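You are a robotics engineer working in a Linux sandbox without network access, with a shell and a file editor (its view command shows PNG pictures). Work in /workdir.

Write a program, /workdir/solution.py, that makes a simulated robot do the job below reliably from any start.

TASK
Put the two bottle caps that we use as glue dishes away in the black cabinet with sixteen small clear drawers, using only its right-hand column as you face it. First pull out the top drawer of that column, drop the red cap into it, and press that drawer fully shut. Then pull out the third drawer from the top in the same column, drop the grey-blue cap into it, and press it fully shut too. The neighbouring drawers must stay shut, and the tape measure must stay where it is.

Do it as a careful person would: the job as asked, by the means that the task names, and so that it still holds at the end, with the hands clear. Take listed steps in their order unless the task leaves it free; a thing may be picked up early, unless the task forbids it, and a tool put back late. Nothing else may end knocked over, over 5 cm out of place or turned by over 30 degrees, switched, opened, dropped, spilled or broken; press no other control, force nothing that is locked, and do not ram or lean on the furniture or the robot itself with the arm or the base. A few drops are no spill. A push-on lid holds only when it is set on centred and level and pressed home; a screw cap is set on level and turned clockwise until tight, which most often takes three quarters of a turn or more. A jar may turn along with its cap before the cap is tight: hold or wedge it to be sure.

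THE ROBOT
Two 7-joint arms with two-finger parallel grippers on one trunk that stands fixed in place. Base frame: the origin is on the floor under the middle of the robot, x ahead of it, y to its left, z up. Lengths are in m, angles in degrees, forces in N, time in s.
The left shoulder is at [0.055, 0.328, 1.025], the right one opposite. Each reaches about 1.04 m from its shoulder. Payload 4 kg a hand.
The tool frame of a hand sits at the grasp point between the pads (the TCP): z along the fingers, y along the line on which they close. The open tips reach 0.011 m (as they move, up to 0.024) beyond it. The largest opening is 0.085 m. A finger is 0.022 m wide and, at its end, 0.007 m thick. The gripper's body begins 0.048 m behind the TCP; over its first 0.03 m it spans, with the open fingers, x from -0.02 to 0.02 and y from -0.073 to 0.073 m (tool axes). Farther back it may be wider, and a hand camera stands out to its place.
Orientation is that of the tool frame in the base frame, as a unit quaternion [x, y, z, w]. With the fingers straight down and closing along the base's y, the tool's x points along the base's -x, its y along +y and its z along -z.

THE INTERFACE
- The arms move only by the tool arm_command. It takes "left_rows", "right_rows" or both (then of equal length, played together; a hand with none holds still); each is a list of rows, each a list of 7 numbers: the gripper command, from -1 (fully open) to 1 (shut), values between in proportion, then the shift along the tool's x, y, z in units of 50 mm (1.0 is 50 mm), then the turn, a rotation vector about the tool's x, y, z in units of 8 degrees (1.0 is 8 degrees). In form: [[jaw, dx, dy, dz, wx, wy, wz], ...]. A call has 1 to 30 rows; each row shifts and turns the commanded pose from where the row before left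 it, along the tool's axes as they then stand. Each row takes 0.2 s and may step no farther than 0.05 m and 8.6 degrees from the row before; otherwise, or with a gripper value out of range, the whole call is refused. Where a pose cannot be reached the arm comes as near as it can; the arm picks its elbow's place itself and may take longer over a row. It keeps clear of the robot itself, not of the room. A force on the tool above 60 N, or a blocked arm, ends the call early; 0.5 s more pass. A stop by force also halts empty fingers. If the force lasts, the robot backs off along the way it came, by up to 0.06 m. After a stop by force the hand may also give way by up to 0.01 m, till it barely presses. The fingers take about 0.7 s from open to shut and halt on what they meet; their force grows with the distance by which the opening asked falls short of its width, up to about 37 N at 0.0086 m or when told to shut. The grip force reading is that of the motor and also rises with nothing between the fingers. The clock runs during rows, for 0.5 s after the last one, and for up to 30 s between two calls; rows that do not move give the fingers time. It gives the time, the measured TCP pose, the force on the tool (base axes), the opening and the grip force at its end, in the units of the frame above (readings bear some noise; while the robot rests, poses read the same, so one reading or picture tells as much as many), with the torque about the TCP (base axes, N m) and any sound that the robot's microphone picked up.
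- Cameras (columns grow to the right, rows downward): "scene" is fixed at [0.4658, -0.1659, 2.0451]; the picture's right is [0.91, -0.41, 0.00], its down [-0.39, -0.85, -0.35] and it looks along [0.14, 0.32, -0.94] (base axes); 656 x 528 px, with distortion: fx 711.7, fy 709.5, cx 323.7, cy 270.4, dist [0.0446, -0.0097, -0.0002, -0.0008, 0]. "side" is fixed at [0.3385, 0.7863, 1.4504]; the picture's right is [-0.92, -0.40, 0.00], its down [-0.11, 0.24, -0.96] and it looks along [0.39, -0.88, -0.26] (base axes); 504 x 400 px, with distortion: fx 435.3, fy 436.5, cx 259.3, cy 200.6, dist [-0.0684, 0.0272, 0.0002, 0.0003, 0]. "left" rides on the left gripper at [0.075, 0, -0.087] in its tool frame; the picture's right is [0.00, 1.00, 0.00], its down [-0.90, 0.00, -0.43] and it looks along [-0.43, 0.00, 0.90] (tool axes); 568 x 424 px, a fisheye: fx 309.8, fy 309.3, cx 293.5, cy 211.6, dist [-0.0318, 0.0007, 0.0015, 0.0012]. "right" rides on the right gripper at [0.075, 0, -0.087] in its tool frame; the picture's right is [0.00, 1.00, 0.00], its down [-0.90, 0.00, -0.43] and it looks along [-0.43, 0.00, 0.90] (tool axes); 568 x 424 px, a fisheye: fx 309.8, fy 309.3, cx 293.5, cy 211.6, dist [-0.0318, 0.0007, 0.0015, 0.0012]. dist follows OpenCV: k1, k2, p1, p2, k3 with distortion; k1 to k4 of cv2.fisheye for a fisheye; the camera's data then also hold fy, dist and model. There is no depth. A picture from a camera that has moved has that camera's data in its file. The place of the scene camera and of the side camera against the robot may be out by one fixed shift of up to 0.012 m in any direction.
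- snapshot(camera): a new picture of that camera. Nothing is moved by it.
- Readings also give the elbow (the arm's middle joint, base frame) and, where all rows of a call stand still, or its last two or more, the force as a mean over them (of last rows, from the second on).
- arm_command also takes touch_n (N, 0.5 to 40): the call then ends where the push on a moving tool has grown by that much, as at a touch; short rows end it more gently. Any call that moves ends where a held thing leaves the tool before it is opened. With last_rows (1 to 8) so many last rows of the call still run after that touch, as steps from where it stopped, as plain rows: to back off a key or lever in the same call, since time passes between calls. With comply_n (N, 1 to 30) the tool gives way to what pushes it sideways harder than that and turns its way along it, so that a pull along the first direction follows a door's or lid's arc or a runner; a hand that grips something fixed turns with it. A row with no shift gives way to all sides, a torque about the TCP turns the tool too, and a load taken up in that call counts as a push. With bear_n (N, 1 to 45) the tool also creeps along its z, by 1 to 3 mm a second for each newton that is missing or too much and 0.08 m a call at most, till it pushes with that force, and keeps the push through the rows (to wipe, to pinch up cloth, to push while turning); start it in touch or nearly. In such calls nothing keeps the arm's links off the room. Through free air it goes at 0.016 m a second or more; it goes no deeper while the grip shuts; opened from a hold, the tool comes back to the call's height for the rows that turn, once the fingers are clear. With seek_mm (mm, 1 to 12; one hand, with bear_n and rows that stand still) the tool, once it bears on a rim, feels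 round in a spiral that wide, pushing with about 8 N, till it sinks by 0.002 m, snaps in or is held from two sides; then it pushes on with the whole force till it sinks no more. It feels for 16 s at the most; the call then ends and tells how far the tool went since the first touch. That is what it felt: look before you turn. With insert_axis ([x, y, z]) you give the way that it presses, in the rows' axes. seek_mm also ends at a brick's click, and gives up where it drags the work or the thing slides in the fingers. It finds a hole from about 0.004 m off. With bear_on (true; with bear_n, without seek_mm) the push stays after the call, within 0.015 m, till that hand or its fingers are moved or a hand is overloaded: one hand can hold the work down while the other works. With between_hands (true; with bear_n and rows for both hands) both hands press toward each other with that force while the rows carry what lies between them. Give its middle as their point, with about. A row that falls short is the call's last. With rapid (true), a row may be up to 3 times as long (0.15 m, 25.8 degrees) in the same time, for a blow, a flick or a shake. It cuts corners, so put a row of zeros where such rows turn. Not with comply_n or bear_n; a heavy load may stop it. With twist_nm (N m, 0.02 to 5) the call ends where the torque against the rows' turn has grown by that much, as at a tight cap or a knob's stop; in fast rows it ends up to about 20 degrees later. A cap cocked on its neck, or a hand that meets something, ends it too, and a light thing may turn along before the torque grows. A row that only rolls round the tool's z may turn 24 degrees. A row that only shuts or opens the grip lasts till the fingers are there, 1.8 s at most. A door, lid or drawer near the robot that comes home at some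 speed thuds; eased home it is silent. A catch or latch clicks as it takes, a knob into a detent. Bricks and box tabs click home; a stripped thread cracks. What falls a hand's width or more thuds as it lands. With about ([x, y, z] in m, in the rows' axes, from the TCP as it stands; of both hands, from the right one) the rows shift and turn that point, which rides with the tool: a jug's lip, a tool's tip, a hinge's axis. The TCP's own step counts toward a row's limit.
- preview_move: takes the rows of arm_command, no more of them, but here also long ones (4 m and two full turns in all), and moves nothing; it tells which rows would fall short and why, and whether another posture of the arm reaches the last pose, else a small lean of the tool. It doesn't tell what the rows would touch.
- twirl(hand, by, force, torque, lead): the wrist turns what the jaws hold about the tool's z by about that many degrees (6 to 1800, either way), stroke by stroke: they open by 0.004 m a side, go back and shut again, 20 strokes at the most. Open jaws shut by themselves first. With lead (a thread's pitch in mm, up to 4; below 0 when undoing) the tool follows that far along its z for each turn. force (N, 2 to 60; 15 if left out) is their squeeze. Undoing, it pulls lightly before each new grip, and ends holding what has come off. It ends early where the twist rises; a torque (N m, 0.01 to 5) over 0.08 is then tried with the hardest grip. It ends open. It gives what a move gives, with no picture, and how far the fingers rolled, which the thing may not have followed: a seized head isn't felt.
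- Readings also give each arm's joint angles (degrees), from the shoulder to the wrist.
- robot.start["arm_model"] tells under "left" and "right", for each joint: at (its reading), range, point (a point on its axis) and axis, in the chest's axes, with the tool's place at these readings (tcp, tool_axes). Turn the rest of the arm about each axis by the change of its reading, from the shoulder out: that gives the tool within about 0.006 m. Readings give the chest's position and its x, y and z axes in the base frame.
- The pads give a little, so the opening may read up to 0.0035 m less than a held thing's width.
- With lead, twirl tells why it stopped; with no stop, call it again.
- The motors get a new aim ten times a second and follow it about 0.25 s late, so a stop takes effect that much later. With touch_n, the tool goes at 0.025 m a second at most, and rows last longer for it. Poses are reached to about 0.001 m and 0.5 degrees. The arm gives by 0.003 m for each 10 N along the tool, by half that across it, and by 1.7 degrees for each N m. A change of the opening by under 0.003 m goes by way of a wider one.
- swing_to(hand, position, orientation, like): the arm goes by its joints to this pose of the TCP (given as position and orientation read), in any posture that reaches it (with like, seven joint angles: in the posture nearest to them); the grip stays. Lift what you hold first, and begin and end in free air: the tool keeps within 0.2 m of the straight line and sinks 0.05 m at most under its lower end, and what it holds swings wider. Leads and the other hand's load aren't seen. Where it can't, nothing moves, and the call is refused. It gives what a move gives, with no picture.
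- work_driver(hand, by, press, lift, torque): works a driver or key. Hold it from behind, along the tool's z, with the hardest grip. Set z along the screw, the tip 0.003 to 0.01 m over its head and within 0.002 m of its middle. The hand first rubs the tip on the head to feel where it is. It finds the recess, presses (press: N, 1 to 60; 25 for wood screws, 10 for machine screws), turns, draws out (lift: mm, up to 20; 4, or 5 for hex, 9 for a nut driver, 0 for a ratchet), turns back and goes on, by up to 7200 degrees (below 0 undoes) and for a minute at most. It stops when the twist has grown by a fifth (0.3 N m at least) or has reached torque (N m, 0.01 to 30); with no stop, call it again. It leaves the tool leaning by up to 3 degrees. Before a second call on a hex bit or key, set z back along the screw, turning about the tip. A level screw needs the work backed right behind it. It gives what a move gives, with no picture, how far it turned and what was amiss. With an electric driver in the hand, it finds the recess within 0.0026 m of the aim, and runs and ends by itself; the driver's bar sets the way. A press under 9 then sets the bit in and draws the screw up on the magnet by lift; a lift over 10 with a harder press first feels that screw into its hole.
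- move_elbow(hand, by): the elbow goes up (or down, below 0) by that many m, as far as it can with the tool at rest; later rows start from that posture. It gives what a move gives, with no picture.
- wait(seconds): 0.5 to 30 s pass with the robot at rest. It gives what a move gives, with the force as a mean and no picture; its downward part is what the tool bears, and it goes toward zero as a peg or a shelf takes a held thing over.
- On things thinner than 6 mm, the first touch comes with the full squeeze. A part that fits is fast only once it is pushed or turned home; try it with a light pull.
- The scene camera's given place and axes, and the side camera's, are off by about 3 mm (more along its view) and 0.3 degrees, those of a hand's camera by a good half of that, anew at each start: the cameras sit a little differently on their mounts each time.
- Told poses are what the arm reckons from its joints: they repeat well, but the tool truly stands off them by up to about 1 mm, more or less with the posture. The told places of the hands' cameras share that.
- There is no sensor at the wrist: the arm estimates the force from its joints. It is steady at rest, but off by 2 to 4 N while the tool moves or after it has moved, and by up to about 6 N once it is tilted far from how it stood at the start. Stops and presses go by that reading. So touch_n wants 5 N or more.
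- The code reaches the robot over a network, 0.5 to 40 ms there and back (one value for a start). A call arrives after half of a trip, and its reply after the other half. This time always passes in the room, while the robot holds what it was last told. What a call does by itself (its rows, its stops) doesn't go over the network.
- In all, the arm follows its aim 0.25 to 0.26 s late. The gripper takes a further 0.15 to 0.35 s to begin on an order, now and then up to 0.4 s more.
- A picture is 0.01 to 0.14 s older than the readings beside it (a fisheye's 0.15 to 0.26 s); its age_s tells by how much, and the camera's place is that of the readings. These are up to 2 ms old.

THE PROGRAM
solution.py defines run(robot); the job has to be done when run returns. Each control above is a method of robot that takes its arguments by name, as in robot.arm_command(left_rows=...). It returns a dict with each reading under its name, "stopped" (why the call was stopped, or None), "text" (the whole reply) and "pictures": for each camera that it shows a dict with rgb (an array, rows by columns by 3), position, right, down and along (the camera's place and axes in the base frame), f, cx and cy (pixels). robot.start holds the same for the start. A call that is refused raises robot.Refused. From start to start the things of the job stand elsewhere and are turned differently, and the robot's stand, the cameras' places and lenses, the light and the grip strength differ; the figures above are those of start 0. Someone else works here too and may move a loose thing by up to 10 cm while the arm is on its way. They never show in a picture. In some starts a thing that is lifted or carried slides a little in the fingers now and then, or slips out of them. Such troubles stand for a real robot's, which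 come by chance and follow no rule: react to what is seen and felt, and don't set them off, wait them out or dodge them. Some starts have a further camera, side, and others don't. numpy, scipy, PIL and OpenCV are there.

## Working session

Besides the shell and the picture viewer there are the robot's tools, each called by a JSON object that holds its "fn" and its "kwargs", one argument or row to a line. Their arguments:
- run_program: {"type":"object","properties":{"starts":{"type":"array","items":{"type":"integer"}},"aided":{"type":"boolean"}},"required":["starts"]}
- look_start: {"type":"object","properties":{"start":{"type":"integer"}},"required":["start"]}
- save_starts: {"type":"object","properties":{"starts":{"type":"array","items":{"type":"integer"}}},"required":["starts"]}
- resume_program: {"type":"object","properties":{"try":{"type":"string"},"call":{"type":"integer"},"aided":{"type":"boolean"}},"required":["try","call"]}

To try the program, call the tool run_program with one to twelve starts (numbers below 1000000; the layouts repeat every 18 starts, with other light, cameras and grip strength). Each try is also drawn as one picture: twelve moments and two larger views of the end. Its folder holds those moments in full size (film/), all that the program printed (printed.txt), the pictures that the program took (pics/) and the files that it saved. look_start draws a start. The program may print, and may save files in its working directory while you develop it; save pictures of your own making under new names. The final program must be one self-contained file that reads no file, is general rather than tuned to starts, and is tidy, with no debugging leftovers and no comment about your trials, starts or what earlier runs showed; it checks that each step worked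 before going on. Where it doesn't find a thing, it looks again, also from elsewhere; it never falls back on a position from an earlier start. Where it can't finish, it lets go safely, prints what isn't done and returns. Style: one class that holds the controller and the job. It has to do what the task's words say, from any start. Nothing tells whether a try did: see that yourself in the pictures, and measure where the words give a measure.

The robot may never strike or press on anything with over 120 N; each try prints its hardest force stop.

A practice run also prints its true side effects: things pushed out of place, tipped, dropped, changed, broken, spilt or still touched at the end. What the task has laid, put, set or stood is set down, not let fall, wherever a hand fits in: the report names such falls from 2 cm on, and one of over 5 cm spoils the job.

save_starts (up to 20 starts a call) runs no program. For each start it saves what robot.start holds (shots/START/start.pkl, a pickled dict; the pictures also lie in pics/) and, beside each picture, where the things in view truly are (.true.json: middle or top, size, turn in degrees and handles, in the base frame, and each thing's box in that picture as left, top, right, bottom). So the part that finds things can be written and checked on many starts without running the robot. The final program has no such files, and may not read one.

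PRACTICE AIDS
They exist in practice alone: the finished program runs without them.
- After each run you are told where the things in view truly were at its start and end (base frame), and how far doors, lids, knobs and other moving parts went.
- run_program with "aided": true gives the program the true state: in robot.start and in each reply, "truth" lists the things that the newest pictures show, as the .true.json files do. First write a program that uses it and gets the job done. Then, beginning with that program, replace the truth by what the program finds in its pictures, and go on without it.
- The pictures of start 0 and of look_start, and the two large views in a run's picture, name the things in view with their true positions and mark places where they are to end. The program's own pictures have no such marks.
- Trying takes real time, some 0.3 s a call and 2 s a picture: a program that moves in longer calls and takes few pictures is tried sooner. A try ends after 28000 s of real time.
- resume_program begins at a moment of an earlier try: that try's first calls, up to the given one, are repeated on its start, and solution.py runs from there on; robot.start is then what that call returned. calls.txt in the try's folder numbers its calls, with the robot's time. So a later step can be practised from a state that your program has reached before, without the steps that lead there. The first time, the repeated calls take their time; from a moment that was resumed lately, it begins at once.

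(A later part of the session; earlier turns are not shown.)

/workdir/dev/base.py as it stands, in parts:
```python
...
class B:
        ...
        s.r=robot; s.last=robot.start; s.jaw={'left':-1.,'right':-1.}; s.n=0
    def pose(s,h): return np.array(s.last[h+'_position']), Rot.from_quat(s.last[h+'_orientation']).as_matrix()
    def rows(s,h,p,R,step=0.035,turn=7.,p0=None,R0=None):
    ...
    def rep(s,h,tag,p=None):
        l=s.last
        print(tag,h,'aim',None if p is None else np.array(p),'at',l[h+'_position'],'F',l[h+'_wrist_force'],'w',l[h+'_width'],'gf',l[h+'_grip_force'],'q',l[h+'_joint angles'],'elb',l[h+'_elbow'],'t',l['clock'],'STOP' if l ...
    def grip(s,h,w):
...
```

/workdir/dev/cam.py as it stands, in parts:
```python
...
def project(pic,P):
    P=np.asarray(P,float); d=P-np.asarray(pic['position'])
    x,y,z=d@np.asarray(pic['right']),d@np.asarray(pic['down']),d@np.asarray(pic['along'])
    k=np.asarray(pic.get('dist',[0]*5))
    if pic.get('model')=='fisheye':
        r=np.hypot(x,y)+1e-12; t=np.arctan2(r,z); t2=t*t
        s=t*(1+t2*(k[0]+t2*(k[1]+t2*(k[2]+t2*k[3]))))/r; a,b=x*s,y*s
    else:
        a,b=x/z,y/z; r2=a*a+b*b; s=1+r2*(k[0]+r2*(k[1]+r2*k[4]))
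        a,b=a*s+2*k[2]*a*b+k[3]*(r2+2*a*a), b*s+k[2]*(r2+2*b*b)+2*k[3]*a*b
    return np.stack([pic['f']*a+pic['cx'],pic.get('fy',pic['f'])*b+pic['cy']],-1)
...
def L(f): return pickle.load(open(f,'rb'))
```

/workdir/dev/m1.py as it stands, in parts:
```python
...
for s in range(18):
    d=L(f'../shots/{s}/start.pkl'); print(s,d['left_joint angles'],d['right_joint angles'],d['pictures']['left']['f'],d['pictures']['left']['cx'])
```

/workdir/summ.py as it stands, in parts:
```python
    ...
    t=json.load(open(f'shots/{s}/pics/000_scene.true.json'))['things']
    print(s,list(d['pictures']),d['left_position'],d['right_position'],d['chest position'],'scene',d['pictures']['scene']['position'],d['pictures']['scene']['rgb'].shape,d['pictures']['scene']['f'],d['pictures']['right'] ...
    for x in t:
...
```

View /workdir/pics/a.png

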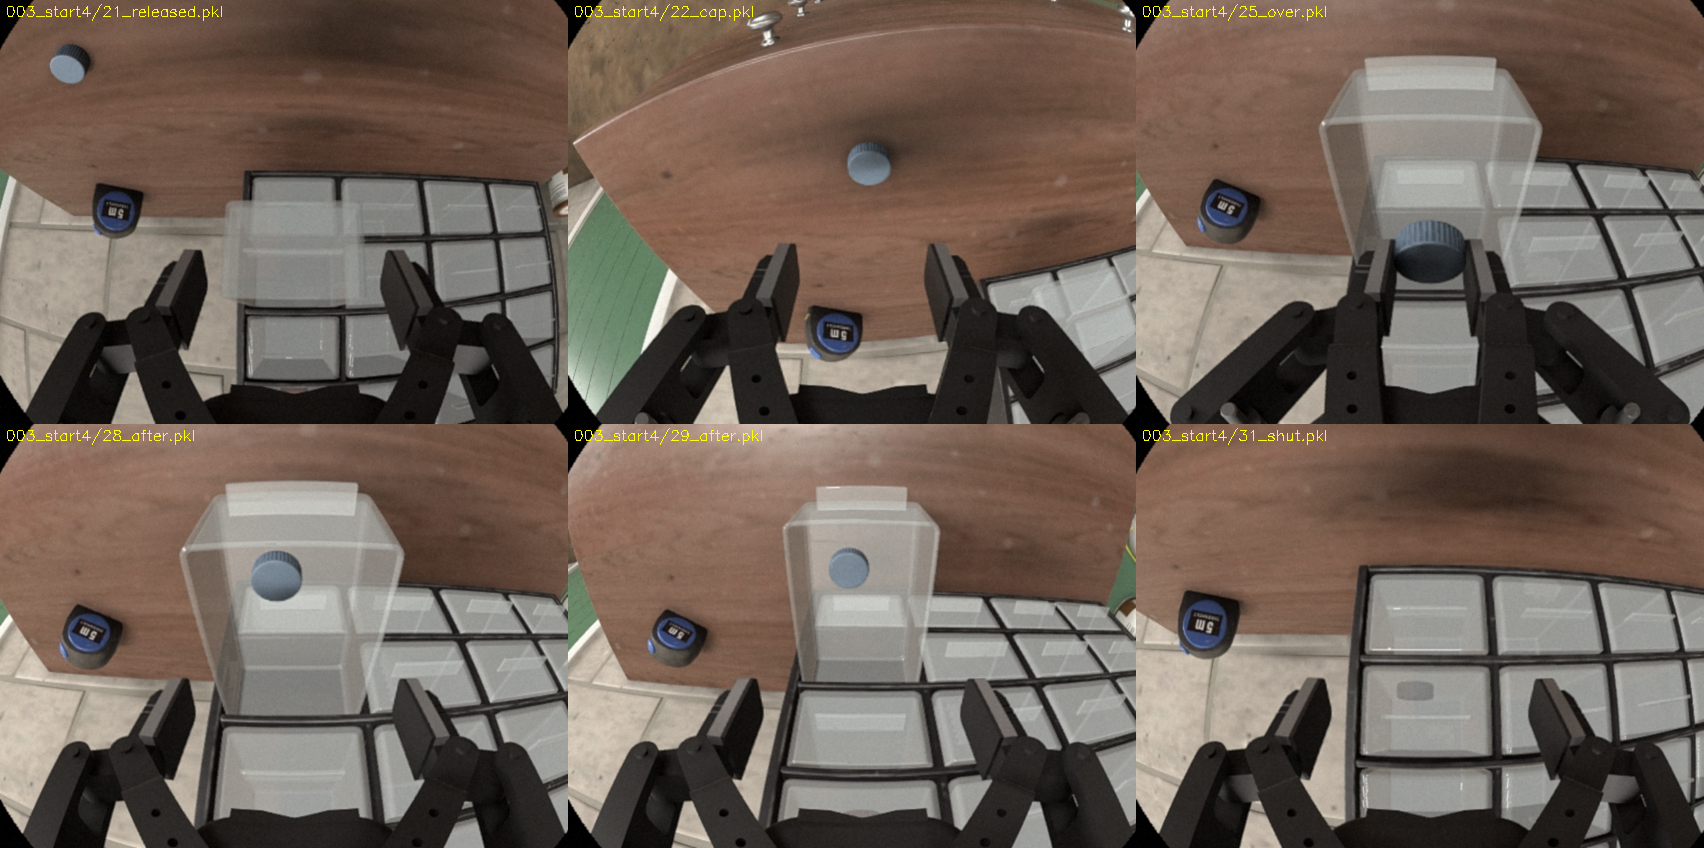

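```bash
cd /workdir; cat > dev/main.py <<'E'
"""Put two bottle caps away in the right-hand column of the small-parts cabinet.

The left hand does the work, guided by its own camera and by touch; the right hand stands aside.

Places on and around the cabinet are given in the cabinet's frame: its origin is on the front of
the top right drawer, at the middle of the pull tab; x points into the cabinet, y to the left and
z up. The hand's attitude is a pitch (the fingers' lean ahead from straight down) and a yaw (the
way they lean, from the cabinet's x). Lengths are in m, angles in degrees, forces in N.
"""
import cv2
import numpy as np
from scipy.ndimage import map_coordinates
from scipy.optimize import minimize
from scipy.spatial.transform import Rotation

# The job: each cap, and its drawer's row counted from the top.
JOB = (("red", 0), ("grey-blue", 2))
ROW_NAMES = ("top", "second", "third", "bottom")

# The cabinet and its drawers; a drawer's heights are from its tab.
COLUMN_PITCH, ROW_PITCH = 0.097, 0.073
FRONT_HALF_WIDTH, FRONT_BOTTOM, RIM, DRAWER_FLOOR = 0.0445, -0.0365, 0.0265, -0.032
TAB_WIDTH, TAB_LENGTH = 0.0555, 0.022
CABINET_SIDE, CABINET_TOP, CABINET_DEPTH, TABLE = 0.055, 0.035, 0.16, -0.263
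TRAVEL, PULL = 0.125, 0.119

# The loose things, and the part of the chest's top on which they are looked for (x and y ranges).
CAP_RADIUS, CAP_HEIGHT = 0.0152, 0.012
TAPE_RADIUS, TAPE_HEIGHT = 0.042, 0.07
WORKTOP = ((-0.30, 0.17), (-0.46, 0.42))

# The hand: its openings and pitches for each use, and its shape with the fingers set for a cap,
# as boxes (lowest corner, highest corner) in the tool frame.
WIDE, ROUND_TAB, ROUND_CAP = 0.085, 0.067, 0.052
TAB_PITCH, CAP_PITCH = 45.0, 18.0
PAD_HALF_WIDTH = 0.011
HAND_BOXES = (
    ((-0.011, 0.026, -0.015), (0.011, 0.040, 0.016)),
    ((-0.011, 0.026, 0.016), (0.011, 0.034, 0.021)),
    ((-0.015, 0.026, -0.045), (0.015, 0.060, -0.016)),
    ((-0.020, 0.000, -0.085), (0.020, 0.071, -0.045)),
    ((-0.040, 0.000, -0.150), (0.040, 0.040, -0.095)),
    ((-0.057, 0.000, -0.120), (-0.030, 0.020, -0.080)),
    ((0.063, 0.000, -0.114), (0.098, 0.015, -0.081)),
    ((0.035, 0.000, -0.172), (0.080, 0.045, -0.130)),
    ((-0.045, 0.000, -0.350), (0.045, 0.045, -0.150)),
)
WORK_POSTURE = (-60.0, -10.0, -110.0, 95.0, 30.0, 60.0, 130.0)
FIRST_VIEW = (0.32, 0.22, 1.27)
TRIES = 6


class CapStower:
    """The controller and the job."""

    def __init__(self, robot):
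        self.robot = robot
        self.state = robot.start
        self.opening = {"left": WIDE, "right": WIDE}
        self.origin = np.zeros(3)
        self.axes = np.eye(3)
        self.table = TABLE
        self.tabs = {}
        self.open_row = None
        self.caps = {}
        self.tape = None
        self.holding = False

        model = robot.start["arm_model"]["left"]
        shoulder, elbow, wrist = (np.array(model["point"][i]) for i in (1, 3, 5))
        self.shoulder = robot.start["chest position"] + shoulder @ np.array(robot.start["chest axes"])
        self.arm_length = np.linalg.norm(elbow - shoulder) + np.linalg.norm(wrist - elbow)
        self.hand_length = np.linalg.norm(model["tcp"] - wrist)
        self.hand_points = self.sample_hand()

    # ------------------------------------------------------------------ the job

    def run(self):
        """Do the job; where a step fails for good, let go and tell what is left."""
        left_to_do = list(JOB)
        try:
            self.get_ready()
            self.find_cabinet()
            while left_to_do:
                self.put_away(*left_to_do[0])
                left_to_do.pop(0)
            self.withdraw()
            print("Done: both caps are in their drawers, and the drawers are shut.")
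        except (RuntimeError, self.robot.Refused) as trouble:
            print(f"Stopped: {trouble}.")
            self.give_up()
            for colour, row in left_to_do:
                print(f"Not done: the {colour} cap is not shut away in the {ROW_NAMES[row]} drawer.")
            if self.open_row is not None:
                print(f"Not done: the {ROW_NAMES[self.open_row]} drawer is not shut.")

    def put_away(self, colour, row):
        """Open the drawer, bring the cap until it is seen inside, and shut the drawer."""
        self.open_drawer(row)
        for _ in range(TRIES):
            if not self.pick_up(colour):
                self.bring_into_the_open(colour, row)
            elif self.deliver(colour, row):
                print(f"The {colour} cap lies in the {ROW_NAMES[row]} drawer.")
                self.shut_drawer(row)
                return
        raise RuntimeError(f"the {colour} cap would not go into its drawer")

    def get_ready(self):
        """Stand the right hand aside and give the left wrist room to turn to the right."""
        self.move((0.25, -0.58, 1.22), self.attitude(0, -40), hand="right")
        self.move((FIRST_VIEW[0], self.pose()[0][1], FIRST_VIEW[2]), self.attitude(30))
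        like = np.array(WORK_POSTURE)
        if self.state["left_joint angles"][0] > 0:
            like[:3] = like[0] + 180, -like[1], like[2] + 180
        facing = self.attitude(TAB_PITCH)
        self.state = self.robot.swing_to(
            hand="left", position=list(FIRST_VIEW), like=like.tolist(),
            orientation=Rotation.from_matrix(facing).as_quat().tolist())
        self.go(FIRST_VIEW, facing)

    def withdraw(self):
        """Leave the hand open, well clear of the cabinet and the chest."""
        self.opening["left"] = WIDE
        self.go((-0.24, -0.03, 0.03), self.attitude(TAB_PITCH))

    def give_up(self):
        """Put down what is held, shut what is open and withdraw, each as far as it still goes."""
        steps = [self.let_go]
        if self.open_row is not None:
            steps.append(lambda: self.shut_drawer(self.open_row))
        if self.tabs:
            steps.append(self.withdraw)
        for step in steps:
            try:
                step()
            except (RuntimeError, self.robot.Refused) as trouble:
                print(f"While letting go: {trouble}.")

    def let_go(self):
        """Set a held cap down on the chest, or else just open the fingers and back away."""
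        if self.holding and self.grips():
            self.set_down()
        else:
            self.set_fingers(max(self.opening["left"], self.state["left_width"] + 0.008))
            position, attitude = self.pose()
            self.move(position - 0.05 * attitude[:, 2], attitude, touch_n=10)

    # ------------------------------------------------------------------ the drawers

    def find_cabinet(self):
        """Find the cabinet from afar, measure it from close by and make its frame the one in use."""
        for shift, yaw in (((0, 0, 0), 0), ((0, -0.15, 0), 0), ((-0.04, 0.10, 0), 15), ((0, -0.10, 0), -25)):
            self.go(np.add(FIRST_VIEW, shift), self.attitude(TAB_PITCH, yaw))
            picture = self.look()
            place, match = self.fit_cabinet(picture, self.search_cabinet(picture))
            if match > 0.5:
                break
        else:
            raise RuntimeError("the cabinet is not to be seen")
        self.use_frame(place)
        for back in (0.13, 0.16, 0.10):
            self.go((-back, 0, 0.0), self.attitude(TAB_PITCH))
            place, match = self.fit_cabinet(self.look(), place)
            if match > 0.5:
                self.use_frame(place)
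                return
        raise RuntimeError("the cabinet's drawers cannot be made out from close by")

    def open_drawer(self, row):
        """Feel the drawer's front, pinch the tab by its two ends and pull the drawer out."""
        facing = self.attitude(TAB_PITCH)
        ahead = self.fingertip_reach(ROUND_TAB, TAB_PITCH)
        aim = self.tabs.get(row, np.array([-ahead, 0, 0.007 - row * ROW_PITCH]))
        for _ in range(3):
            self.opening["left"] = ROUND_TAB + 0.006
            self.go_before_drawer(aim, TAB_LENGTH + 0.015)
            self.set_fingers(ROUND_TAB)
            if not self.press(aim, (1, 0, 0), 7):
                continue
            shut = self.pose()[0]
            self.move(shut - (0.005, 0, 0), facing)
            self.set_fingers(TAB_WIDTH - 0.009)
            if abs(self.state["left_width"] - TAB_WIDTH) > 0.005:
                self.set_fingers(ROUND_TAB)
                continue
            self.open_row = row
            start = self.pose()[0]
            self.move(start - (0.012, 0, 0), facing, step=0.004, comply_n=4)
            centred = self.pose()[0][1]
            self.tabs[row] = np.array([shut[0], centred, aim[2]])
            self.move((start[0] - PULL, centred, start[2]), facing, step=0.012, comply_n=4)
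            pulled = start[0] - self.pose()[0][0]
            held = abs(self.state["left_width"] - TAB_WIDTH) < 0.005
            self.set_fingers(ROUND_TAB + 0.006)
            self.go(self.tabs[row] - (TRAVEL + TAB_LENGTH + 0.015, 0, 0), facing)
            if held and pulled > PULL - 0.008:
                print(f"The {ROW_NAMES[row]} drawer is out by {pulled * 1000:.0f} mm.")
                return
            self.shut_drawer(row)
        raise RuntimeError(f"the {ROW_NAMES[row]} drawer would not come out")

    def shut_drawer(self, row):
        """Push on the front, a fingertip each side of the tab, till it stands where it was felt shut."""
        aim = self.tabs[row]
        facing = self.attitude(TAB_PITCH)
        self.opening["left"] = ROUND_TAB
        self.go_before_drawer(aim, TRAVEL + TAB_LENGTH + 0.015)
        for force in (10, 15, 20):
            self.move(aim - (0.02, 0, 0), facing, step=0.01, touch_n=force)
            pressed = self.press(aim, (1, 0, 0), force)
            gap = aim[0] - self.pose()[0][0]
            self.go(self.pose()[0] - (TAB_LENGTH + 0.02, 0, 0), facing, step=0.015)
            if pressed and gap < 0.0015:
                self.open_row = None
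                print(f"The {ROW_NAMES[row]} drawer is shut.")
                return
        raise RuntimeError(f"the {ROW_NAMES[row]} drawer would not shut")

    def go_before_drawer(self, aim, distance):
        """Come to face a drawer from that far in front of its shut place."""
        self.travel(aim - (distance, 0, 0), self.attitude(TAB_PITCH))

    # ------------------------------------------------------------------ the caps

    def pick_up(self, colour):
        """Find the cap and take it. False if it is hidden or has no room for the hand around it."""
        for _ in range(TRIES):
            if not self.search_cap(colour):
                return False
            grasp = self.line_up(colour)
            if grasp is None and colour in self.caps:
                return False
            if grasp is not None and self.grasp_cap(*grasp):
                return True
        raise RuntimeError(f"the {colour} cap cannot be gripped")

    def search_cap(self, colour):
        """Look over the chest's top from one place after another till the cap is seen."""
        self.opening["left"] = WIDE
        for place, pitch, yaw in (((-0.27, -0.17, 0.25), 22, 0), ((-0.25, -0.28, 0.20), 30, -15),
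                                  ((-0.25, 0.05, 0.22), 25, 0), ((-0.24, -0.12, 0.12), 35, 25),
                                  ((-0.25, 0.22, 0.22), 25, 10)):
            self.travel_leaning(np.add(place, (0, 0, TABLE)), pitch, yaw)
            if self.note_things(self.look(), colour):
                return True
        return self.note_things(self.look("scene"), colour)

    def line_up(self, colour):
        """Come over the cap, nearer and nearer, following it where it has been moved.

        Gives the grasp and the way to it; None if there is no room or the cap has gone from sight.
        """
        for _ in range(TRIES):
            cap = self.caps[colour]
            grasp = self.plan_grasp(colour)
            if grasp is None:
                return None
            position, attitude, way = grasp
            self.opening["left"] = ROUND_CAP
            for distance in (0.09, 0.035):
                if distance > 0.05:
                    self.travel(position - distance * way, attitude)
                else:
                    self.move(position - distance * way, attitude, step=0.01, touch_n=8)
                if not self.note_things(self.look(), colour):
                    self.move(position - 0.09 * way, attitude)
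                    return None
                shift = self.caps[colour] - cap
                if np.linalg.norm(shift) > 0.01:
                    self.move(position - 0.09 * way, attitude)
                    break
                position, cap = position + shift, self.caps[colour]
            else:
                return position, attitude, way
        raise RuntimeError(f"the {colour} cap does not keep still")

    def grasp_cap(self, position, attitude, way):
        """Go down till the fingertips touch the chest, close them just above it and lift."""
        self.move(position - 0.03 * way, attitude)
        hover = position - 0.09 * way
        self.move(position - 0.007 * way, attitude, step=0.005, touch_n=7)
        touched = self.press(position, (0, 0, -1), 6)
        low = self.pose()[0]
        if low[2] < position[2] + 0.006:
            if touched:
                self.table += low[2] - position[2]
            self.move((position[0], position[1], low[2] + 0.0045), attitude)
            self.set_fingers(0.0)
            self.holding = self.grips()
            if not self.holding:
                self.set_fingers(ROUND_CAP)
        self.move(hover, attitude, step=0.02)
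        self.holding = self.holding and self.grips()
        return self.holding

    def deliver(self, colour, row):
        """Lower the cap into the drawer as deep as the hand goes and let go. True if it is inside."""
        rim = RIM - row * ROW_PITCH
        middle = np.array([-0.078, self.tabs[row][1], rim])
        above = middle + (0, 0, 0.045)
        self.travel_leaning(above - (0.02, 0.125, 0), CAP_PITCH, -5)
        if self.grips():
            self.travel_leaning(above, CAP_PITCH)
        released = self.grips() and self.lower_and_release(middle)
        self.holding = False
        self.caps.pop(colour, None)
        if self.pose()[0][2] < above[2] - 0.01 and released:
            self.move(above, self.leaning(above, CAP_PITCH), step=0.015)
        self.opening["left"] = WIDE
        return self.seen_in_drawer(colour, row) or (released and not self.search_cap(colour))

    def lower_and_release(self, middle):
        """From above the drawer's middle, sink till the knuckles are at its rim and open a little."""
        attitude = self.leaning(middle, CAP_PITCH, spare=0.012)
        lean = np.arccos(-attitude[2, 2])
        deepest = middle - (0, 0, 0.0205 * np.cos(lean) - 0.013 * np.sin(lean))
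        self.move(deepest + (0, 0, 0.02), attitude, step=0.008, touch_n=7)
        if not self.move(deepest, attitude, step=0.002, touch_n=6):
            self.move(self.pose()[0] + (0, 0, 0.0015), attitude)
        inside = self.grips() and self.pose()[0][2] < deepest[2] + 0.015
        if inside:
            self.set_fingers(self.state["left_width"] + 0.008)
            return True
        above = middle + (0, 0, 0.045)
        self.move(above, self.leaning(above, CAP_PITCH), step=0.015)
        if self.grips():
            self.set_down()
        return False

    def seen_in_drawer(self, colour, row):
        """Look down into the open drawer for the cap, from a second place if need be."""
        level = -row * ROW_PITCH
        inside = ((-TRAVEL, 0.02), (-FRONT_HALF_WIDTH, FRONT_HALF_WIDTH))
        for x, height in ((-0.078, 0.09), (-0.12, 0.05)):
            self.travel_leaning((x, 0, level + RIM + height), CAP_PITCH)
            if self.find_cap(self.look(), colour, level + DRAWER_FLOOR, inside) is not None:
                return True
        return False

    def bring_into_the_open(self, colour, row):
        """The open drawer hides the cap or is in the hand's way: shut it while the cap is moved."""
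        if self.seen_in_drawer(colour, row):
            return
        self.shut_drawer(row)
        if not self.pick_up(colour):
            state = "has no room for the hand around it" if colour in self.caps else "is nowhere to be seen"
            raise RuntimeError(f"the {colour} cap {state}")
        self.set_down()
        self.open_drawer(row)

    def set_down(self):
        """Put the held cap on a free part of the chest's top."""
        taken = list(self.caps.values()) + ([] if self.tape is None else [self.tape])
        spots = [np.array([x, y, self.table]) for x in (-0.20, -0.15) for y in (-0.16, -0.21, -0.26)]
        spot = max(spots, key=lambda s: min([0.11] + [np.linalg.norm((s - t)[:2]) for t in taken]))
        attitude = self.leaning(spot + (0, 0, 0.12), CAP_PITCH)
        self.travel(spot + (0, 0, 0.12), attitude)
        self.move(spot + (0, 0, 0.05), attitude, step=0.02)
        self.move(spot + (0, 0, 0.018), attitude, step=0.003, touch_n=6)
        self.move(self.pose()[0] + (0, 0, 0.001), attitude)
        self.set_fingers(ROUND_CAP)
        self.holding = False
        self.move(spot + (0, 0, 0.12), attitude)

    # ------------------------------------------------------------------ planning

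    def plan_grasp(self, colour):
        """Choose the hand's pose on the cap and its way in: (position, attitude, way) or None."""
        cap = self.caps[colour]
        others = [place for name, place in self.caps.items() if name != colour]
        to_cap = cap - self.from_base(self.shoulder)
        heading = np.degrees(np.arctan2(to_cap[1], to_cap[0]))
        best, best_score = None, -np.inf
        for yaw in np.arange(heading + 15, heading + 116, 10):
            for pitch in (CAP_PITCH, 24, 30, 36, 42, 47):
                attitude = self.attitude(pitch, yaw)
                tip = np.array([0.005, 0, self.tip_length(ROUND_CAP)])
                position = cap - attitude @ tip
                position[2] = self.table + self.fingertip_reach(ROUND_CAP, 90 - pitch)
                for slant in (0.0, 1.0):
                    way = attitude[:, 2] * (slant, slant, 1)
                    way /= -way[2]
                    path = [position - distance * way for distance in (0, 0.02, 0.05, 0.09)]
                    if not all(self.reaches(point, attitude) for point in path):
                        continue
                    room = min(self.clearance(point, attitude, others) for point in path)
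                    score = min(room, 0.022) - 1e-4 * pitch - 4e-5 * abs(yaw - heading - 40) - 5e-4 * slant
                    if room > 0.001 and score > best_score:
                        best, best_score = (position, attitude, way), score
        return best

    def clearance(self, position, attitude, caps=()):
        """The least distance from the hand to the cabinet, the wall, the tape measure and those caps."""
        points = position + self.hand_points @ attitude.T
        far_side = 3 * COLUMN_PITCH + CABINET_SIDE
        boxes = [((0, -CABINET_SIDE, TABLE), (CABINET_DEPTH, far_side, CABINET_TOP)),
                 ((-TAB_LENGTH, -TAB_WIDTH / 2, -3 * ROW_PITCH - 0.002), (0, far_side, 0.002)),
                 ((CABINET_DEPTH, -2, -2), (2, 2, 2))]
        if self.open_row is not None:
            level = -self.open_row * ROW_PITCH
            boxes += [((-PULL, -FRONT_HALF_WIDTH, level + FRONT_BOTTOM), (0, FRONT_HALF_WIDTH, level + RIM)),
                      ((-PULL - TAB_LENGTH, -TAB_WIDTH / 2, level - 0.002), (0, TAB_WIDTH / 2, level + 0.002))]
        gaps = [np.maximum(np.subtract(low, points), points - high) for low, high in boxes]
        cylinders = [(cap, CAP_RADIUS, CAP_HEIGHT) for cap in caps]
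        if self.tape is not None:
            cylinders.append((self.tape, TAPE_RADIUS, TAPE_HEIGHT))
        for middle, radius, height in cylinders:
            aside = np.linalg.norm(points[:, :2] - middle[:2], axis=1) - radius
            gaps.append(np.column_stack([aside, points[:, 2] - self.table - height]))
        return min(np.linalg.norm(np.maximum(gap, 0), axis=1).min() for gap in gaps)

    def path_clearance(self, poses):
        """The least clearance along straight moves through those poses."""
        room = np.inf
        for (start, first), (end, last) in zip(poses, poses[1:]):
            turn = Rotation.from_matrix(first.T @ last).as_rotvec()
            count = int(np.linalg.norm(end - start) / 0.012 + np.linalg.norm(turn) / 0.1) + 2
            for part in np.linspace(0, 1, count):
                attitude = first @ Rotation.from_rotvec(part * turn).as_matrix()
                room = min(room, self.clearance(start + part * (end - start), attitude))
        return room

    def reaches(self, position, attitude, spare=0.02):
        """Whether the wrist is within the arm's length of the shoulder, with that much to spare."""
        wrist = position - self.hand_length * attitude[:, 2]
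        return np.linalg.norm(wrist - self.from_base(self.shoulder)) < self.arm_length - spare

    def leaning(self, position, pitch, yaw=0.0, spare=0.025):
        """The attitude with that pitch, or as much more as it takes to reach the place."""
        while pitch < 65 and not self.reaches(position, self.attitude(pitch, yaw), spare):
            pitch += 1
        return self.attitude(pitch, yaw)

    @staticmethod
    def attitude(pitch, yaw=0.0):
        """The tool's axes for that pitch and yaw; the fingers close level, the camera is behind."""
        return Rotation.from_euler("ZY", (yaw, 180 - pitch), degrees=True).as_matrix()

    @staticmethod
    def tip_length(opening):
        """How far the fingertips stand beyond the TCP at that opening."""
        return float(np.interp(opening, (0.0, 0.031, 0.055, 0.067, WIDE), (0.024, 0.0238, 0.021, 0.019, 0.011)))

    def fingertip_reach(self, opening, lean):
        """How far the fingertips' corner stands before the TCP, toward a face they lean from by that angle."""
        lean = np.radians(lean)
        return self.tip_length(opening) * np.sin(lean) + PAD_HALF_WIDTH * np.cos(lean)

    @staticmethod
    def sample_hand():
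        """Points all over the hand's surface, in the tool frame."""
        points = []
        for low, high in HAND_BOXES:
            spacing = 0.008 if high[2] > -0.05 else 0.016
            lines = [np.linspace(a, b, int((b - a) / spacing) + 2) for a, b in zip(low, high)]
            grid = np.stack(np.meshgrid(*lines), -1).reshape(-1, 3)
            points.append(grid[((grid == low) | (grid == high)).any(axis=1)])
        points = np.vstack(points)
        return np.vstack([points, points * (1, -1, 1)])

    # ------------------------------------------------------------------ moving

    def use_frame(self, place):
        """Give all places from now on in the frame of a cabinet at that (x, y, z, yaw)."""
        self.origin = np.array(place[:3])
        self.axes = Rotation.from_euler("z", place[3], degrees=True).as_matrix()

    def from_base(self, point):
        return (np.asarray(point) - self.origin) @ self.axes

    def pose(self, hand="left"):
        """The measured position and attitude of a hand, in the frame in use."""
        attitude = Rotation.from_quat(self.state[hand + "_orientation"]).as_matrix()
        return self.from_base(self.state[hand + "_position"]), self.axes.T @ attitude

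    def jaw(self, hand="left"):
        return float(np.clip(1 - 2 * self.opening[hand] / WIDE, -1, 1))

    def grips(self):
        """Whether the shut fingers have something between them."""
        return self.opening["left"] == 0 and 0.007 < self.state["left_width"] < 0.04

    def set_fingers(self, opening):
        self.opening["left"] = opening
        self.state = self.robot.arm_command(left_rows=[[self.jaw(), 0, 0, 0, 0, 0, 0]] * 2)

    def move(self, position, attitude, step=0.03, hand="left", **options):
        """Move straight to a pose. True if the hand got there unhindered."""
        start, first = self.pose(hand)
        shift = np.asarray(position) - start
        turn = Rotation.from_matrix(first.T @ attitude).as_rotvec()
        count = int(max(np.linalg.norm(shift) / step, np.degrees(np.linalg.norm(turn)) / 6)) + 1
        rows = []
        for index in range(count):
            axes = first @ Rotation.from_rotvec(turn * index / count).as_matrix()
            row = np.concatenate([shift @ axes / 0.05, np.degrees(turn) / 8]) / count
            rows.append([self.jaw(hand)] + row.tolist())
        for index in range(0, count, 30):
            self.state = self.robot.arm_command(**{hand + "_rows": rows[index:index + 30]}, **options)
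            if self.state["stopped"]:
                return False
        reached, last = self.pose(hand)
        askew = Rotation.from_matrix(last.T @ attitude).magnitude()
        return np.linalg.norm(reached - position) < 0.005 and askew < np.radians(3)

    def go(self, position, attitude, step=0.03):
        """A move through free air, which has to arrive."""
        if not (self.move(position, attitude, step) or self.move(position, attitude, 0.01, touch_n=10)):
            raise RuntimeError(f"the hand did not get to its place ({self.state['stopped'] or 'out of reach'})")

    def travel(self, position, attitude):
        """Go to a pose by the first way that leaves room: straight, or round by the chest's front."""
        start, goal = self.pose(), (np.asarray(position, float), attitude)
        (x0, y0, z0), (x1, y1, z1) = start[0], goal[0]
        top = max(z0, z1, TABLE + 0.12)
        out = min(x0, x1, -TRAVEL - TAB_LENGTH - 0.04)
        detours = ([], [(x1, y1, top)], [(x0, y0, top)], [(x0, y0, top), (x1, y1, top)],
                   [(out, y0, z0), (out, y1, z1)], [(out, y0, top), (out, y1, top)],
                   [(out - 0.05, y0, top), (out - 0.05, y1, top)])
        pitch = np.degrees(np.arccos(-max(start[1][2, 2], attitude[2, 2])))
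        ways = [[(np.array(via), self.leaning(np.array(via), pitch)) for via in vias] + [goal] for vias in detours]
        enough = min(0.018, self.clearance(*start), self.clearance(*goal)) - 0.001
        way = max(ways, key=lambda poses: min(enough, self.path_clearance([start] + poses)))
        for pose in way:
            self.go(*pose)

    def travel_leaning(self, position, pitch, yaw=0.0):
        position = np.asarray(position, float)
        self.travel(position, self.leaning(position, pitch, yaw))

    def press(self, aim, direction, force):
        """Feel along a direction for a surface expected at aim. True if it is felt about there."""
        attitude = self.pose()[1]
        direction = np.asarray(direction, float)
        for end, step in ((-0.007, 0.005), (0.007, 0.002), (0.007, 0.002)):
            if (aim - self.pose()[0]) @ direction > -end:
                self.move(aim + end * direction, attitude, step=step, touch_n=force)
                if self.state["stopped"] and (aim - self.pose()[0]) @ direction < 0.006:
                    return True
        return False

    # ------------------------------------------------------------------ seeing

    def look(self, camera="left"):
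        return self.robot.snapshot(camera=camera)["pictures"][camera]

    @staticmethod
    def project(picture, points):
        """The pixels at which base-frame points show."""
        offset = points - np.asarray(picture["position"])
        x, y, z = (offset @ np.asarray(picture[axis]) for axis in ("right", "down", "along"))
        k = picture.get("dist", np.zeros(5))
        if picture.get("model") == "fisheye":
            radius = np.hypot(x, y) + 1e-12
            angle = np.arctan2(radius, z)
            scale = angle * np.polyval([k[3], k[2], k[1], k[0], 1], angle ** 2) / radius
            u, v = x * scale, y * scale
        else:
            x, y = x / z, y / z
            r2 = x * x + y * y
            scale = np.polyval([k[4], k[1], k[0], 1], r2)
            u = x * scale + 2 * k[2] * x * y + k[3] * (r2 + 2 * x * x)
            v = y * scale + 2 * k[3] * x * y + k[2] * (r2 + 2 * y * y)
        return np.stack([picture["f"] * u + picture["cx"], picture.get("fy", picture["f"]) * v + picture["cy"]], -1)

    def locate(self, picture, pixel, height):
        """The point at that height which shows at a pixel, in the frame in use; None if there is none."""
        lens = np.array([[picture["f"], 0, picture["cx"]],
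                         [0, picture.get("fy", picture["f"]), picture["cy"]], [0, 0, 1]])
        undistort = cv2.fisheye.undistortPoints if picture.get("model") == "fisheye" else cv2.undistortPoints
        x, y = undistort(np.array([[pixel]], float), lens, np.array(picture.get("dist", np.zeros(5)), float))[0, 0]
        ray = np.array([x, y, 1]) @ np.array([picture[axis] for axis in ("right", "down", "along")]) @ self.axes
        eye = self.from_base(picture["position"])
        return eye + ray * (height - eye[2]) / ray[2] if ray[2] < -0.1 else None

    @staticmethod
    def brightness(picture):
        grey = cv2.GaussianBlur(picture["rgb"].astype(np.float32).mean(axis=2), (0, 0), 0.7)
        return np.log(grey + 20)

    def search_cabinet(self, picture):
        """Match the dark grid round sixteen pale fronts over all distances and yaws: (x, y, z, yaw)."""
        cell = 0.004
        across = np.arange(-CABINET_SIDE, 3 * COLUMN_PITCH + CABINET_SIDE, cell / 4)
        up = np.arange(TABLE, CABINET_TOP, cell / 4)
        in_column = (np.abs(across[:, None] - np.arange(4) * COLUMN_PITCH) < FRONT_HALF_WIDTH).any(axis=1)
        from_tab = up[:, None] + np.arange(4) * ROW_PITCH
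        in_row = ((from_tab > FRONT_BOTTOM) & (from_tab < RIM)).any(axis=1)
        pattern = cv2.resize(np.outer(in_row, in_column).astype(np.float32), None, fx=0.25, fy=0.25,
                             interpolation=cv2.INTER_AREA)
        pattern = cv2.GaussianBlur(pattern, (0, 0), 0.8)
        shade = self.brightness(picture)
        ys, zs = np.meshgrid(np.arange(-0.55, 0.55, cell), np.arange(0.72, 1.34, cell))
        eye = np.array(picture["position"]) * (1, 1, 0)
        best, best_match = None, -1
        for yaw in np.arange(-20, 21, 5.0):
            ahead, left, _ = Rotation.from_euler("z", yaw, degrees=True).as_matrix().T
            plane = ys[..., None] * left + zs[..., None] * (0, 0, 1)
            for distance in np.geomspace(0.22, 0.85, 70):
                points = eye + distance * ahead + plane
                flat = cv2.remap(shade, self.project(picture, points).astype(np.float32), None,
                                 cv2.INTER_LINEAR, borderValue=float(shade.mean()))
                flat -= cv2.blur(flat, (9, 9))
                matches = cv2.matchTemplate(flat, pattern, cv2.TM_CCOEFF_NORMED)
                _, match, _, (column, line) = cv2.minMaxLoc(matches)
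                if match > best_match:
                    corner = points[line, column] + (CABINET_SIDE - cell / 2) * left - (0, 0, TABLE + cell / 2)
                    best, best_match = np.append(corner, yaw), match
        return best

    def fit_cabinet(self, picture, place):
        """Settle the drawer fronts' edges on the picture's. Gives the place, and the share that fits."""
        edges, inward = [], []
        for column in range(4):
            for row in range(4):
                y, z = column * COLUMN_PITCH, -row * ROW_PITCH
                for part in np.linspace(-0.75, 0.75, 8):
                    height = z + (RIM + FRONT_BOTTOM + part * (RIM - FRONT_BOTTOM)) / 2
                    edges += [(0, y - FRONT_HALF_WIDTH, height), (0, y + FRONT_HALF_WIDTH, height),
                              (0, y + part * FRONT_HALF_WIDTH, z + FRONT_BOTTOM),
                              (0, y + part * FRONT_HALF_WIDTH, z + RIM)]
                    inward += [(0, 1, 0), (0, -1, 0), (0, 0, 1), (0, 0, -1)]
        edges, inward = np.array(edges), np.array(inward)
        shade = self.brightness(picture)
        units = np.array([0.001, 0.001, 0.001, 0.2])

        def contrast(trial, span):
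            axes = Rotation.from_euler("z", trial[3], degrees=True).as_matrix()
            points = trial[:3] + np.stack([edges + span * inward, edges - span * inward]) @ axes.T
            pixels = self.project(picture, points)
            pale, dark = map_coordinates(shade, [pixels[..., 1], pixels[..., 0]], order=1, cval=np.nan)
            return pale - dark

        for span, size in ((0.004, 6), (0.002, 2)):
            result = minimize(lambda v: -np.nansum(np.tanh(contrast(place + v * units, span))), np.zeros(4),
                              method="Nelder-Mead", options={"initial_simplex": size * np.eye(5, 4), "xatol": 0.03})
            place = place + result.x * units
        steps = contrast(place, 0.003)
        return place, np.sum(steps > 0.2) / max(np.isfinite(steps).sum(), len(steps) / 2)

    def note_things(self, picture, colour):
        """Take the places of the caps and the tape measure from a picture. True if that cap shows."""
        self.caps.pop(colour, None)
        for name, _ in JOB:
            place = self.find_cap(picture, name, self.table, WORKTOP)
            if place is not None:
                self.caps[name] = place
        tape = self.find_tape(picture)
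        if tape is not None:
            self.tape = tape
        return colour in self.caps

    @staticmethod
    def tints(picture):
        """The shares of red, green and blue in each pixel, and its brightness."""
        rgb = cv2.GaussianBlur(picture["rgb"].astype(np.float32), (0, 0), 0.8) + 10
        total = rgb.sum(axis=2)
        return rgb[..., 0] / total, rgb[..., 1] / total, rgb[..., 2] / total, total / 3

    def outline(self, picture, middle, radius, height):
        """The pixels covered by an upright cylinder."""
        angles = np.linspace(0, 2 * np.pi, 24, endpoint=False)
        rims = np.array([(radius * np.cos(a), radius * np.sin(a), z * height / 2) for a in angles for z in (-1, 1)])
        pixels = self.project(picture, self.origin + (middle + rims) @ self.axes.T)
        return cv2.convexHull(pixels.astype(np.float32))

    def blobs(self, picture, mask, level, region, radius, height):
        """Blobs of a mask that lie in the region and are about as large as such a cylinder on that level.

        Yields the cylinder's middle, how well the outlines agree, the blob and a ring round it.
        """
        count, labels, stats, centroids = cv2.connectedComponentsWithStats(mask.astype(np.uint8))
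        for label in np.flatnonzero(stats[1:, cv2.CC_STAT_AREA] > 80) + 1:
            middle = self.locate(picture, centroids[label], level + height / 2)
            if middle is None or not all(low < value < high for value, (low, high) in zip(middle, region)):
                continue
            hull = self.outline(picture, middle, radius, height)
            if not 0.45 < stats[label, cv2.CC_STAT_AREA] / cv2.contourArea(hull) < 1.6:
                continue
            blob = labels == label
            model = np.zeros(mask.shape, np.uint8)
            cv2.fillConvexPoly(model, np.round(hull * 16).astype(np.int32), 1, shift=4)
            model = model > 0
            apart = cv2.distanceTransform((~blob).astype(np.uint8), cv2.DIST_L2, 3)
            yield middle, (blob & model).sum() / (blob | model).sum(), blob, (apart > 2.5) & (apart < 6)

    def find_cap(self, picture, colour, level, region):
        """The middle of the cap of that colour if it lies on that level in the region, else None."""
        red, green, blue, light = self.tints(picture)
        if colour == "red":
            tint, cuts = red - green, np.arange(0.04, 0.45, 0.025)
        else:
            tint, cuts = blue - red, np.arange(-0.18, 0.13, 0.015)
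        best, best_agreement = None, 0.7
        for cut in cuts:
            for middle, agreement, blob, ring in self.blobs(picture, tint > cut, level, region, CAP_RADIUS, CAP_HEIGHT):
                r, g, b = (np.median(share[blob]) for share in (red, green, blue))
                coloured = r - g > 0.1 and g - b < 0.08 if colour == "red" else -0.05 < b - r < 0.27 and g - r > -0.02
                stands_out = np.median(tint[blob]) - np.median(tint[ring]) > 0.06
                if coloured and stands_out and agreement > best_agreement:
                    best, best_agreement = middle, agreement
        return best

    def find_tape(self, picture):
        """The middle of the tape measure, a dark body with blue parts on the wood, if it shows whole."""
        red, green, blue, light = self.tints(picture)
        best, best_agreement = None, 0.5
        for cut in (0.04, 0.07, 0.10, 0.13):
            mask = cv2.morphologyEx((red - blue < cut).astype(np.uint8), cv2.MORPH_CLOSE, np.ones((3, 3)))
            for middle, agreement, blob, ring in self.blobs(picture, mask, self.table, WORKTOP, 0.027, 0.058):
                dark = np.median(light[blob]) < 0.8 * np.median(light[ring])
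                if dark and np.mean((blue - red)[blob] > 0.12) > 0.02 and agreement > best_agreement:
                    best, best_agreement = middle, agreement
        return best


def run(robot):
    CapStower(robot).run()
E
cat > dev/t1.py <<'E'
import glob,time,json,types,numpy as np
from cam import L
from main import *
np.set_printoptions(precision=4,suppress=True)
st=L('../shots/4/start.pkl'); c=CapStower(types.SimpleNamespace(start=st))
print(c.shoulder,c.arm_length,c.hand_length,len(c.hand_points),c.attitude(45,10))
T=np.array([0.680,0.075,1.143,0])
for f in ['../runs/003_start4/01_survey.pkl','../runs/002_start4/01_left.pkl']:
    p=L(f)['pic']; t=time.time(); g=c.search_cabinet(p); print(g-T,time.time()-t); pl,m=c.fit_cabinet(p,g); print(pl-T,m,time.time()-t)
for f in glob.glob('../runs/002_start4/0[2-5]*')+glob.glob('../runs/003_start4/*near*')+glob.glob('../runs/003_start4/*shut*'):
    pl2,m=c.fit_cabinet(L(f)['pic'],pl); print(f[-16:],pl2-T,m)
c.use_frame(T)
for f in sorted(glob.glob('../runs/003_start4/*.pkl')):
    p=L(f)['pic']; t=time.time()
    o=[c.find_cap(p,n,TABLE,WORKTOP) for n in('red','grey-blue')]+[c.find_tape(p)]
    if 'after' in f: o+=[c.find_cap(p,n,-r*ROW_PITCH+DRAWER_FLOOR,((-0.125,0.02),(-.045,.045))) for n,r in JOB]
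    print(f[-16:],[None if x is None else (x+T[:3])[:2].round(3).tolist() for x in o],round(time.time()-t,2))
for s in range(18):
    st=L(f'../shots/{s}/start.pkl'); th=json.load(open(f'../shots/{s}/pics/000_scene.true.json'))['things']
    H=[x for x in th if x['name']=='top right small parts cabinet drawer'][0]['handles'][0]; c.use_frame(np.array(H+[0])+[0.011,0,0,0])
    caps=[c.from_base(x['centre']) for x in th if x['name']=='bottle cap']; p=st['pictures']['scene']
    o=[c.find_cap(p,n,TABLE,WORKTOP) for n in('red','grey-blue')]
    print(s,[x[:2].round(3).tolist() for x in caps],[None if x is None else (x-y)[:2].round(3).tolist() for x,y in zip(o,caps)],c.find_tape(p))
E
cd dev; python3 t1.py
```

```text
[0.055  0.3284 1.0248] 0.7353471564535248 0.30950058158265226 1972 [[-0.6964 -0.1736  0.6964]
 [-0.1228  0.9848  0.1228]
 [-0.7071  0.     -0.7071]]
[ 0.0012  0.0002 -0.002   0.    ] 1.6424858570098877
[ 0.0031 -0.0012 -0.0009 -0.0891] 0.9921875 1.6871464252471924
[ 0.005  -0.0012 -0.002   0.    ] 1.6202914714813232
[ 0.0031 -0.002   0.0004 -0.1754] 0.89453125 1.6571564674377441
art4/03_left.pkl [ 0.0023 -0.0002  0.0009 -0.0407] 0.9706601466992665
art4/04_left.pkl [ 0.0023 -0.0002 -0.0009  0.1472] 0.80078125
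art4/02_left.pkl [ 0.0034 -0.0019  0.     -0.294 ] 0.9475890985324947
art4/05_left.pkl [ 0.0033 -0.001   0.0022 -0.0732] 0.903114186851211
art4/17_near.pkl [ 0.0052 -0.0008 -0.0006  0.4644] 0.8011869436201781
art4/02_near.pkl [ 0.0039 -0.0021 -0.0002 -0.0789] 0.9852320675105485
art4/16_shut.pkl [ 0.0021 -0.0012  0.0005 -0.1005] 0.9786780383795309
art4/31_shut.pkl [ 0.0047 -0.0012  0.      0.3613] 0.8198198198198198
t4/01_survey.pkl [[0.551, -0.243], [0.49, -0.084], [0.727, -0.171]] 0.11
art4/02_near.pkl [None, None, [0.732, -0.175]] 0.09
art4/03_grip.pkl [None, None, [0.73, -0.174]] 0.08
t4/04_pulled.pkl [[0.55, -0.242], None, None] 0.11
art4/05_side.pkl [[0.547, -0.242], [0.486, -0.084], None] 0.09
/06_released.pkl [[0.551, -0.24], None, None] 0.11
tart4/07_cap.pkl [[0.554, -0.243], [0.493, -0.083], None] 0.12
tart4/08_cap.pkl [[0.549, -0.243], None, None] 0.11
art4/09_held.pkl [None, [0.489, -0.087], None] 0.14
art4/10_over.pkl [None, None, [0.728, -0.169]] 0.08
start4/11_in.pkl [None, None, [0.728, -0.171]] 0.1
art4/12_side.pkl [None, [0.486, -0.084], None] 0.08
rt4/13_after.pkl [None, None, [0.727, -0.17], [0.613, 0.076], None] 0.14
rt4/14_after.pkl [None, None, [0.724, -0.169], [0.611, 0.077], None] 0.15
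rt4/15_scene.pkl [None, [0.48, -0.079], None] 0.18
art4/16_shut.pkl [None, None, [0.731, -0.173]] 0.08
art4/17_near.pkl [None, None, None] 0.05
art4/18_grip.pkl [None, None, None] 0.05
t4/19_pulled.pkl [None, [0.488, -0.085], None] 0.07
art4/20_side.pkl [None, [0.486, -0.084], None] 0.07
/21_released.pkl [None, [0.488, -0.08], [0.733, -0.175]] 0.09
tart4/22_cap.pkl [None, [0.49, -0.083], [0.739, -0.172]] 0.09
tart4/23_cap.pkl [None, [0.488, -0.082], None] 0.1
art4/24_held.pkl [None, None, None] 0.07
art4/25_over.pkl [None, [0.477, -0.196], [0.727, -0.17]] 0.08
start4/26_in.pkl [None, [0.491, -0.122], None] 0.08
art4/27_side.pkl [None, None, None] 0.05
rt4/28_after.pkl [None, None, [0.73, -0.172], None, [0.613, 0.065]] 0.12
rt4/29_after.pkl [None, None, [0.727, -0.17], None, [0.613, 0.066]] 0.15
rt4/30_scene.pkl [None, None, None] 0.13
art4/31_shut.pkl [None, None, None] 0.05
0 [[-0.14, -0.238], [-0.179, -0.13]] [[0.005, 0.0], [0.005, 0.0]] None
1 [[-0.124, -0.258], [-0.239, -0.196]] [[-0.002, -0.004], [-0.003, -0.005]] None
2 [[-0.242, -0.255], [-0.213, -0.154]] [[-0.0, -0.002], [-0.0, -0.002]] None
3 [[-0.116, -0.259], [-0.223, -0.217]] [[-0.004, -0.005], [-0.004, -0.005]] None
4 [[-0.13, -0.317], [-0.191, -0.157]] [[-0.009, 0.003], [-0.01, 0.003]] None
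5 [[-0.111, -0.177], [-0.15, -0.119]] [[-0.001, 0.006], [-0.001, 0.005]] None
6 [[-0.18, -0.157], [-0.248, -0.126]] [[0.001, -0.002], [0.0, -0.002]] None
7 [[-0.063, -0.185], [-0.185, -0.101]] [[0.003, -0.004], [0.003, -0.005]] None
8 [[-0.188, -0.273], [-0.256, -0.19]] [[-0.007, -0.007], [-0.007, -0.007]] None
9 [[-0.157, -0.234], [-0.155, -0.102]] [[-0.007, -0.004], [-0.007, -0.005]] None
10 [[-0.115, -0.151], [-0.209, -0.122]] [[0.001, 0.001], [0.001, 0.001]] None
11 [[-0.19, -0.304], [-0.166, -0.241]] [[-0.004, -0.002], [-0.005, -0.003]] None
12 [[-0.219, -0.181], [-0.167, -0.12]] [[0.004, -0.003], [0.004, -0.004]] None
13 [[-0.081, -0.248], [-0.262, -0.152]] [[0.003, 0.006], [0.002, 0.005]] None
14 [[-0.117, -0.232], [-0.214, -0.17]] [None, None] None
15 [[-0.118, -0.301], [-0.211, -0.22]] [[0.003, 0.004], [0.003, 0.003]] None
16 [[-0.263, -0.179], [-0.249, -0.085]] [[-0.001, 0.008], [-0.001, 0.008]] None
17 [[-0.19, -0.206], [-0.267, -0.071]] [[-0.003, -0.002], [-0.003, -0.003]] None
```

```bash
cd /workdir; python3 - <<'E'
s=open('dev/main.py').read()
s=s.replace("edges, inward = np.array(edges), np.array(inward)","edges, inward = np.array(edges) + (EDGE_SETBACK, 0, 0), np.array(inward)")
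s=s.replace("TRAVEL, PULL = 0.125, 0.119\n","TRAVEL, PULL = 0.125, 0.119\nEDGE_SETBACK = 0.0028\n")
open('dev/main.py','w').write(s)
E
cat > dev/log.py <<'E'


class Logged(CapStower):
    def __init__(self, robot):
        super().__init__(robot); self.f = open('log.txt', 'w'); self.n = 0
    def say(self, *a):
        np.set_printoptions(precision=4, suppress=True, linewidth=250)
        print(f"{self.state['clock']:6.1f}", *a, file=self.f, flush=True)
    def move(self, position, attitude, step=0.03, hand='left', **o):
        ok = super().move(position, attitude, step, hand, **o); s = self.state; p, R = self.pose(hand)
        self.say('  mv', np.array(position, float), 'p%.0f y%.0f' % (np.degrees(np.arccos(-attitude[2, 2])), np.degrees(np.arctan2(-attitude[0, 1], attitude[1, 1]))), o or '',
                 'err', np.round((p - position) * 1000, 1), 'F', s[hand + '_wrist_force'], 'w', s[hand + '_width'], 'q', np.round(s[hand + '_joint angles']).astype(int),
                 '' if ok else 'NOK ' + str(s['stopped'])[:90], [x for x in s['text'].split('\n') if 'heard' in x] or '')
        return ok
    def look(self, camera='left'):
        p = super().look(camera); self.n += 1; self.say('look', self.n, camera)
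        import pickle, inspect
        who = inspect.stack()[1].function
        pickle.dump(dict(pic=dict(p), origin=self.origin, axes=self.axes, table=self.table, open_row=self.open_row), open(f'{self.n:02d}_{who}.pkl', 'wb'))
        return p


def _wrap(name):
    def f(self, *a, **k):
        r = getattr(CapStower, name)(self, *a, **k)
        extra = {'note_things': lambda: ({n: self.origin + self.axes @ c for n, c in self.caps.items()}, 'tape', None if self.tape is None else self.origin + self.axes @ self.tape),
                 'set_fingers': lambda: (self.state['left_width'], self.state['left_grip_force']),
                 'grasp_cap': lambda: ('table', self.table + self.origin[2]),
                 'get_ready': lambda: self.state['left_joint angles'],
                 'open_drawer': lambda: self.origin + self.axes @ self.tabs[a[0]],
                 'plan_grasp': lambda: r and ('room', self.clearance(r[0], r[1], [c for n, c in self.caps.items() if n != a[0]]), 'way', r[2])}.get(name, lambda: '')()
        self.say(name, [x for x in a if isinstance(x, (str, int, float))], '->', (r is not None) if name in ('plan_grasp', 'line_up') else r, extra)
        return r
    setattr(Logged, name, f)


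for _n in 'get_ready search_cabinet fit_cabinet note_things plan_grasp line_up grasp_cap set_fingers open_drawer shut_drawer lower_and_release seen_in_drawer deliver set_down bring_into_the_open press'.split():
    _wrap(_n)


def run(robot):
    Logged(robot).run()
E
cat dev/main.py dev/log.py > solution.py; python3 -c "import solution"
```

```text
(no output)
```

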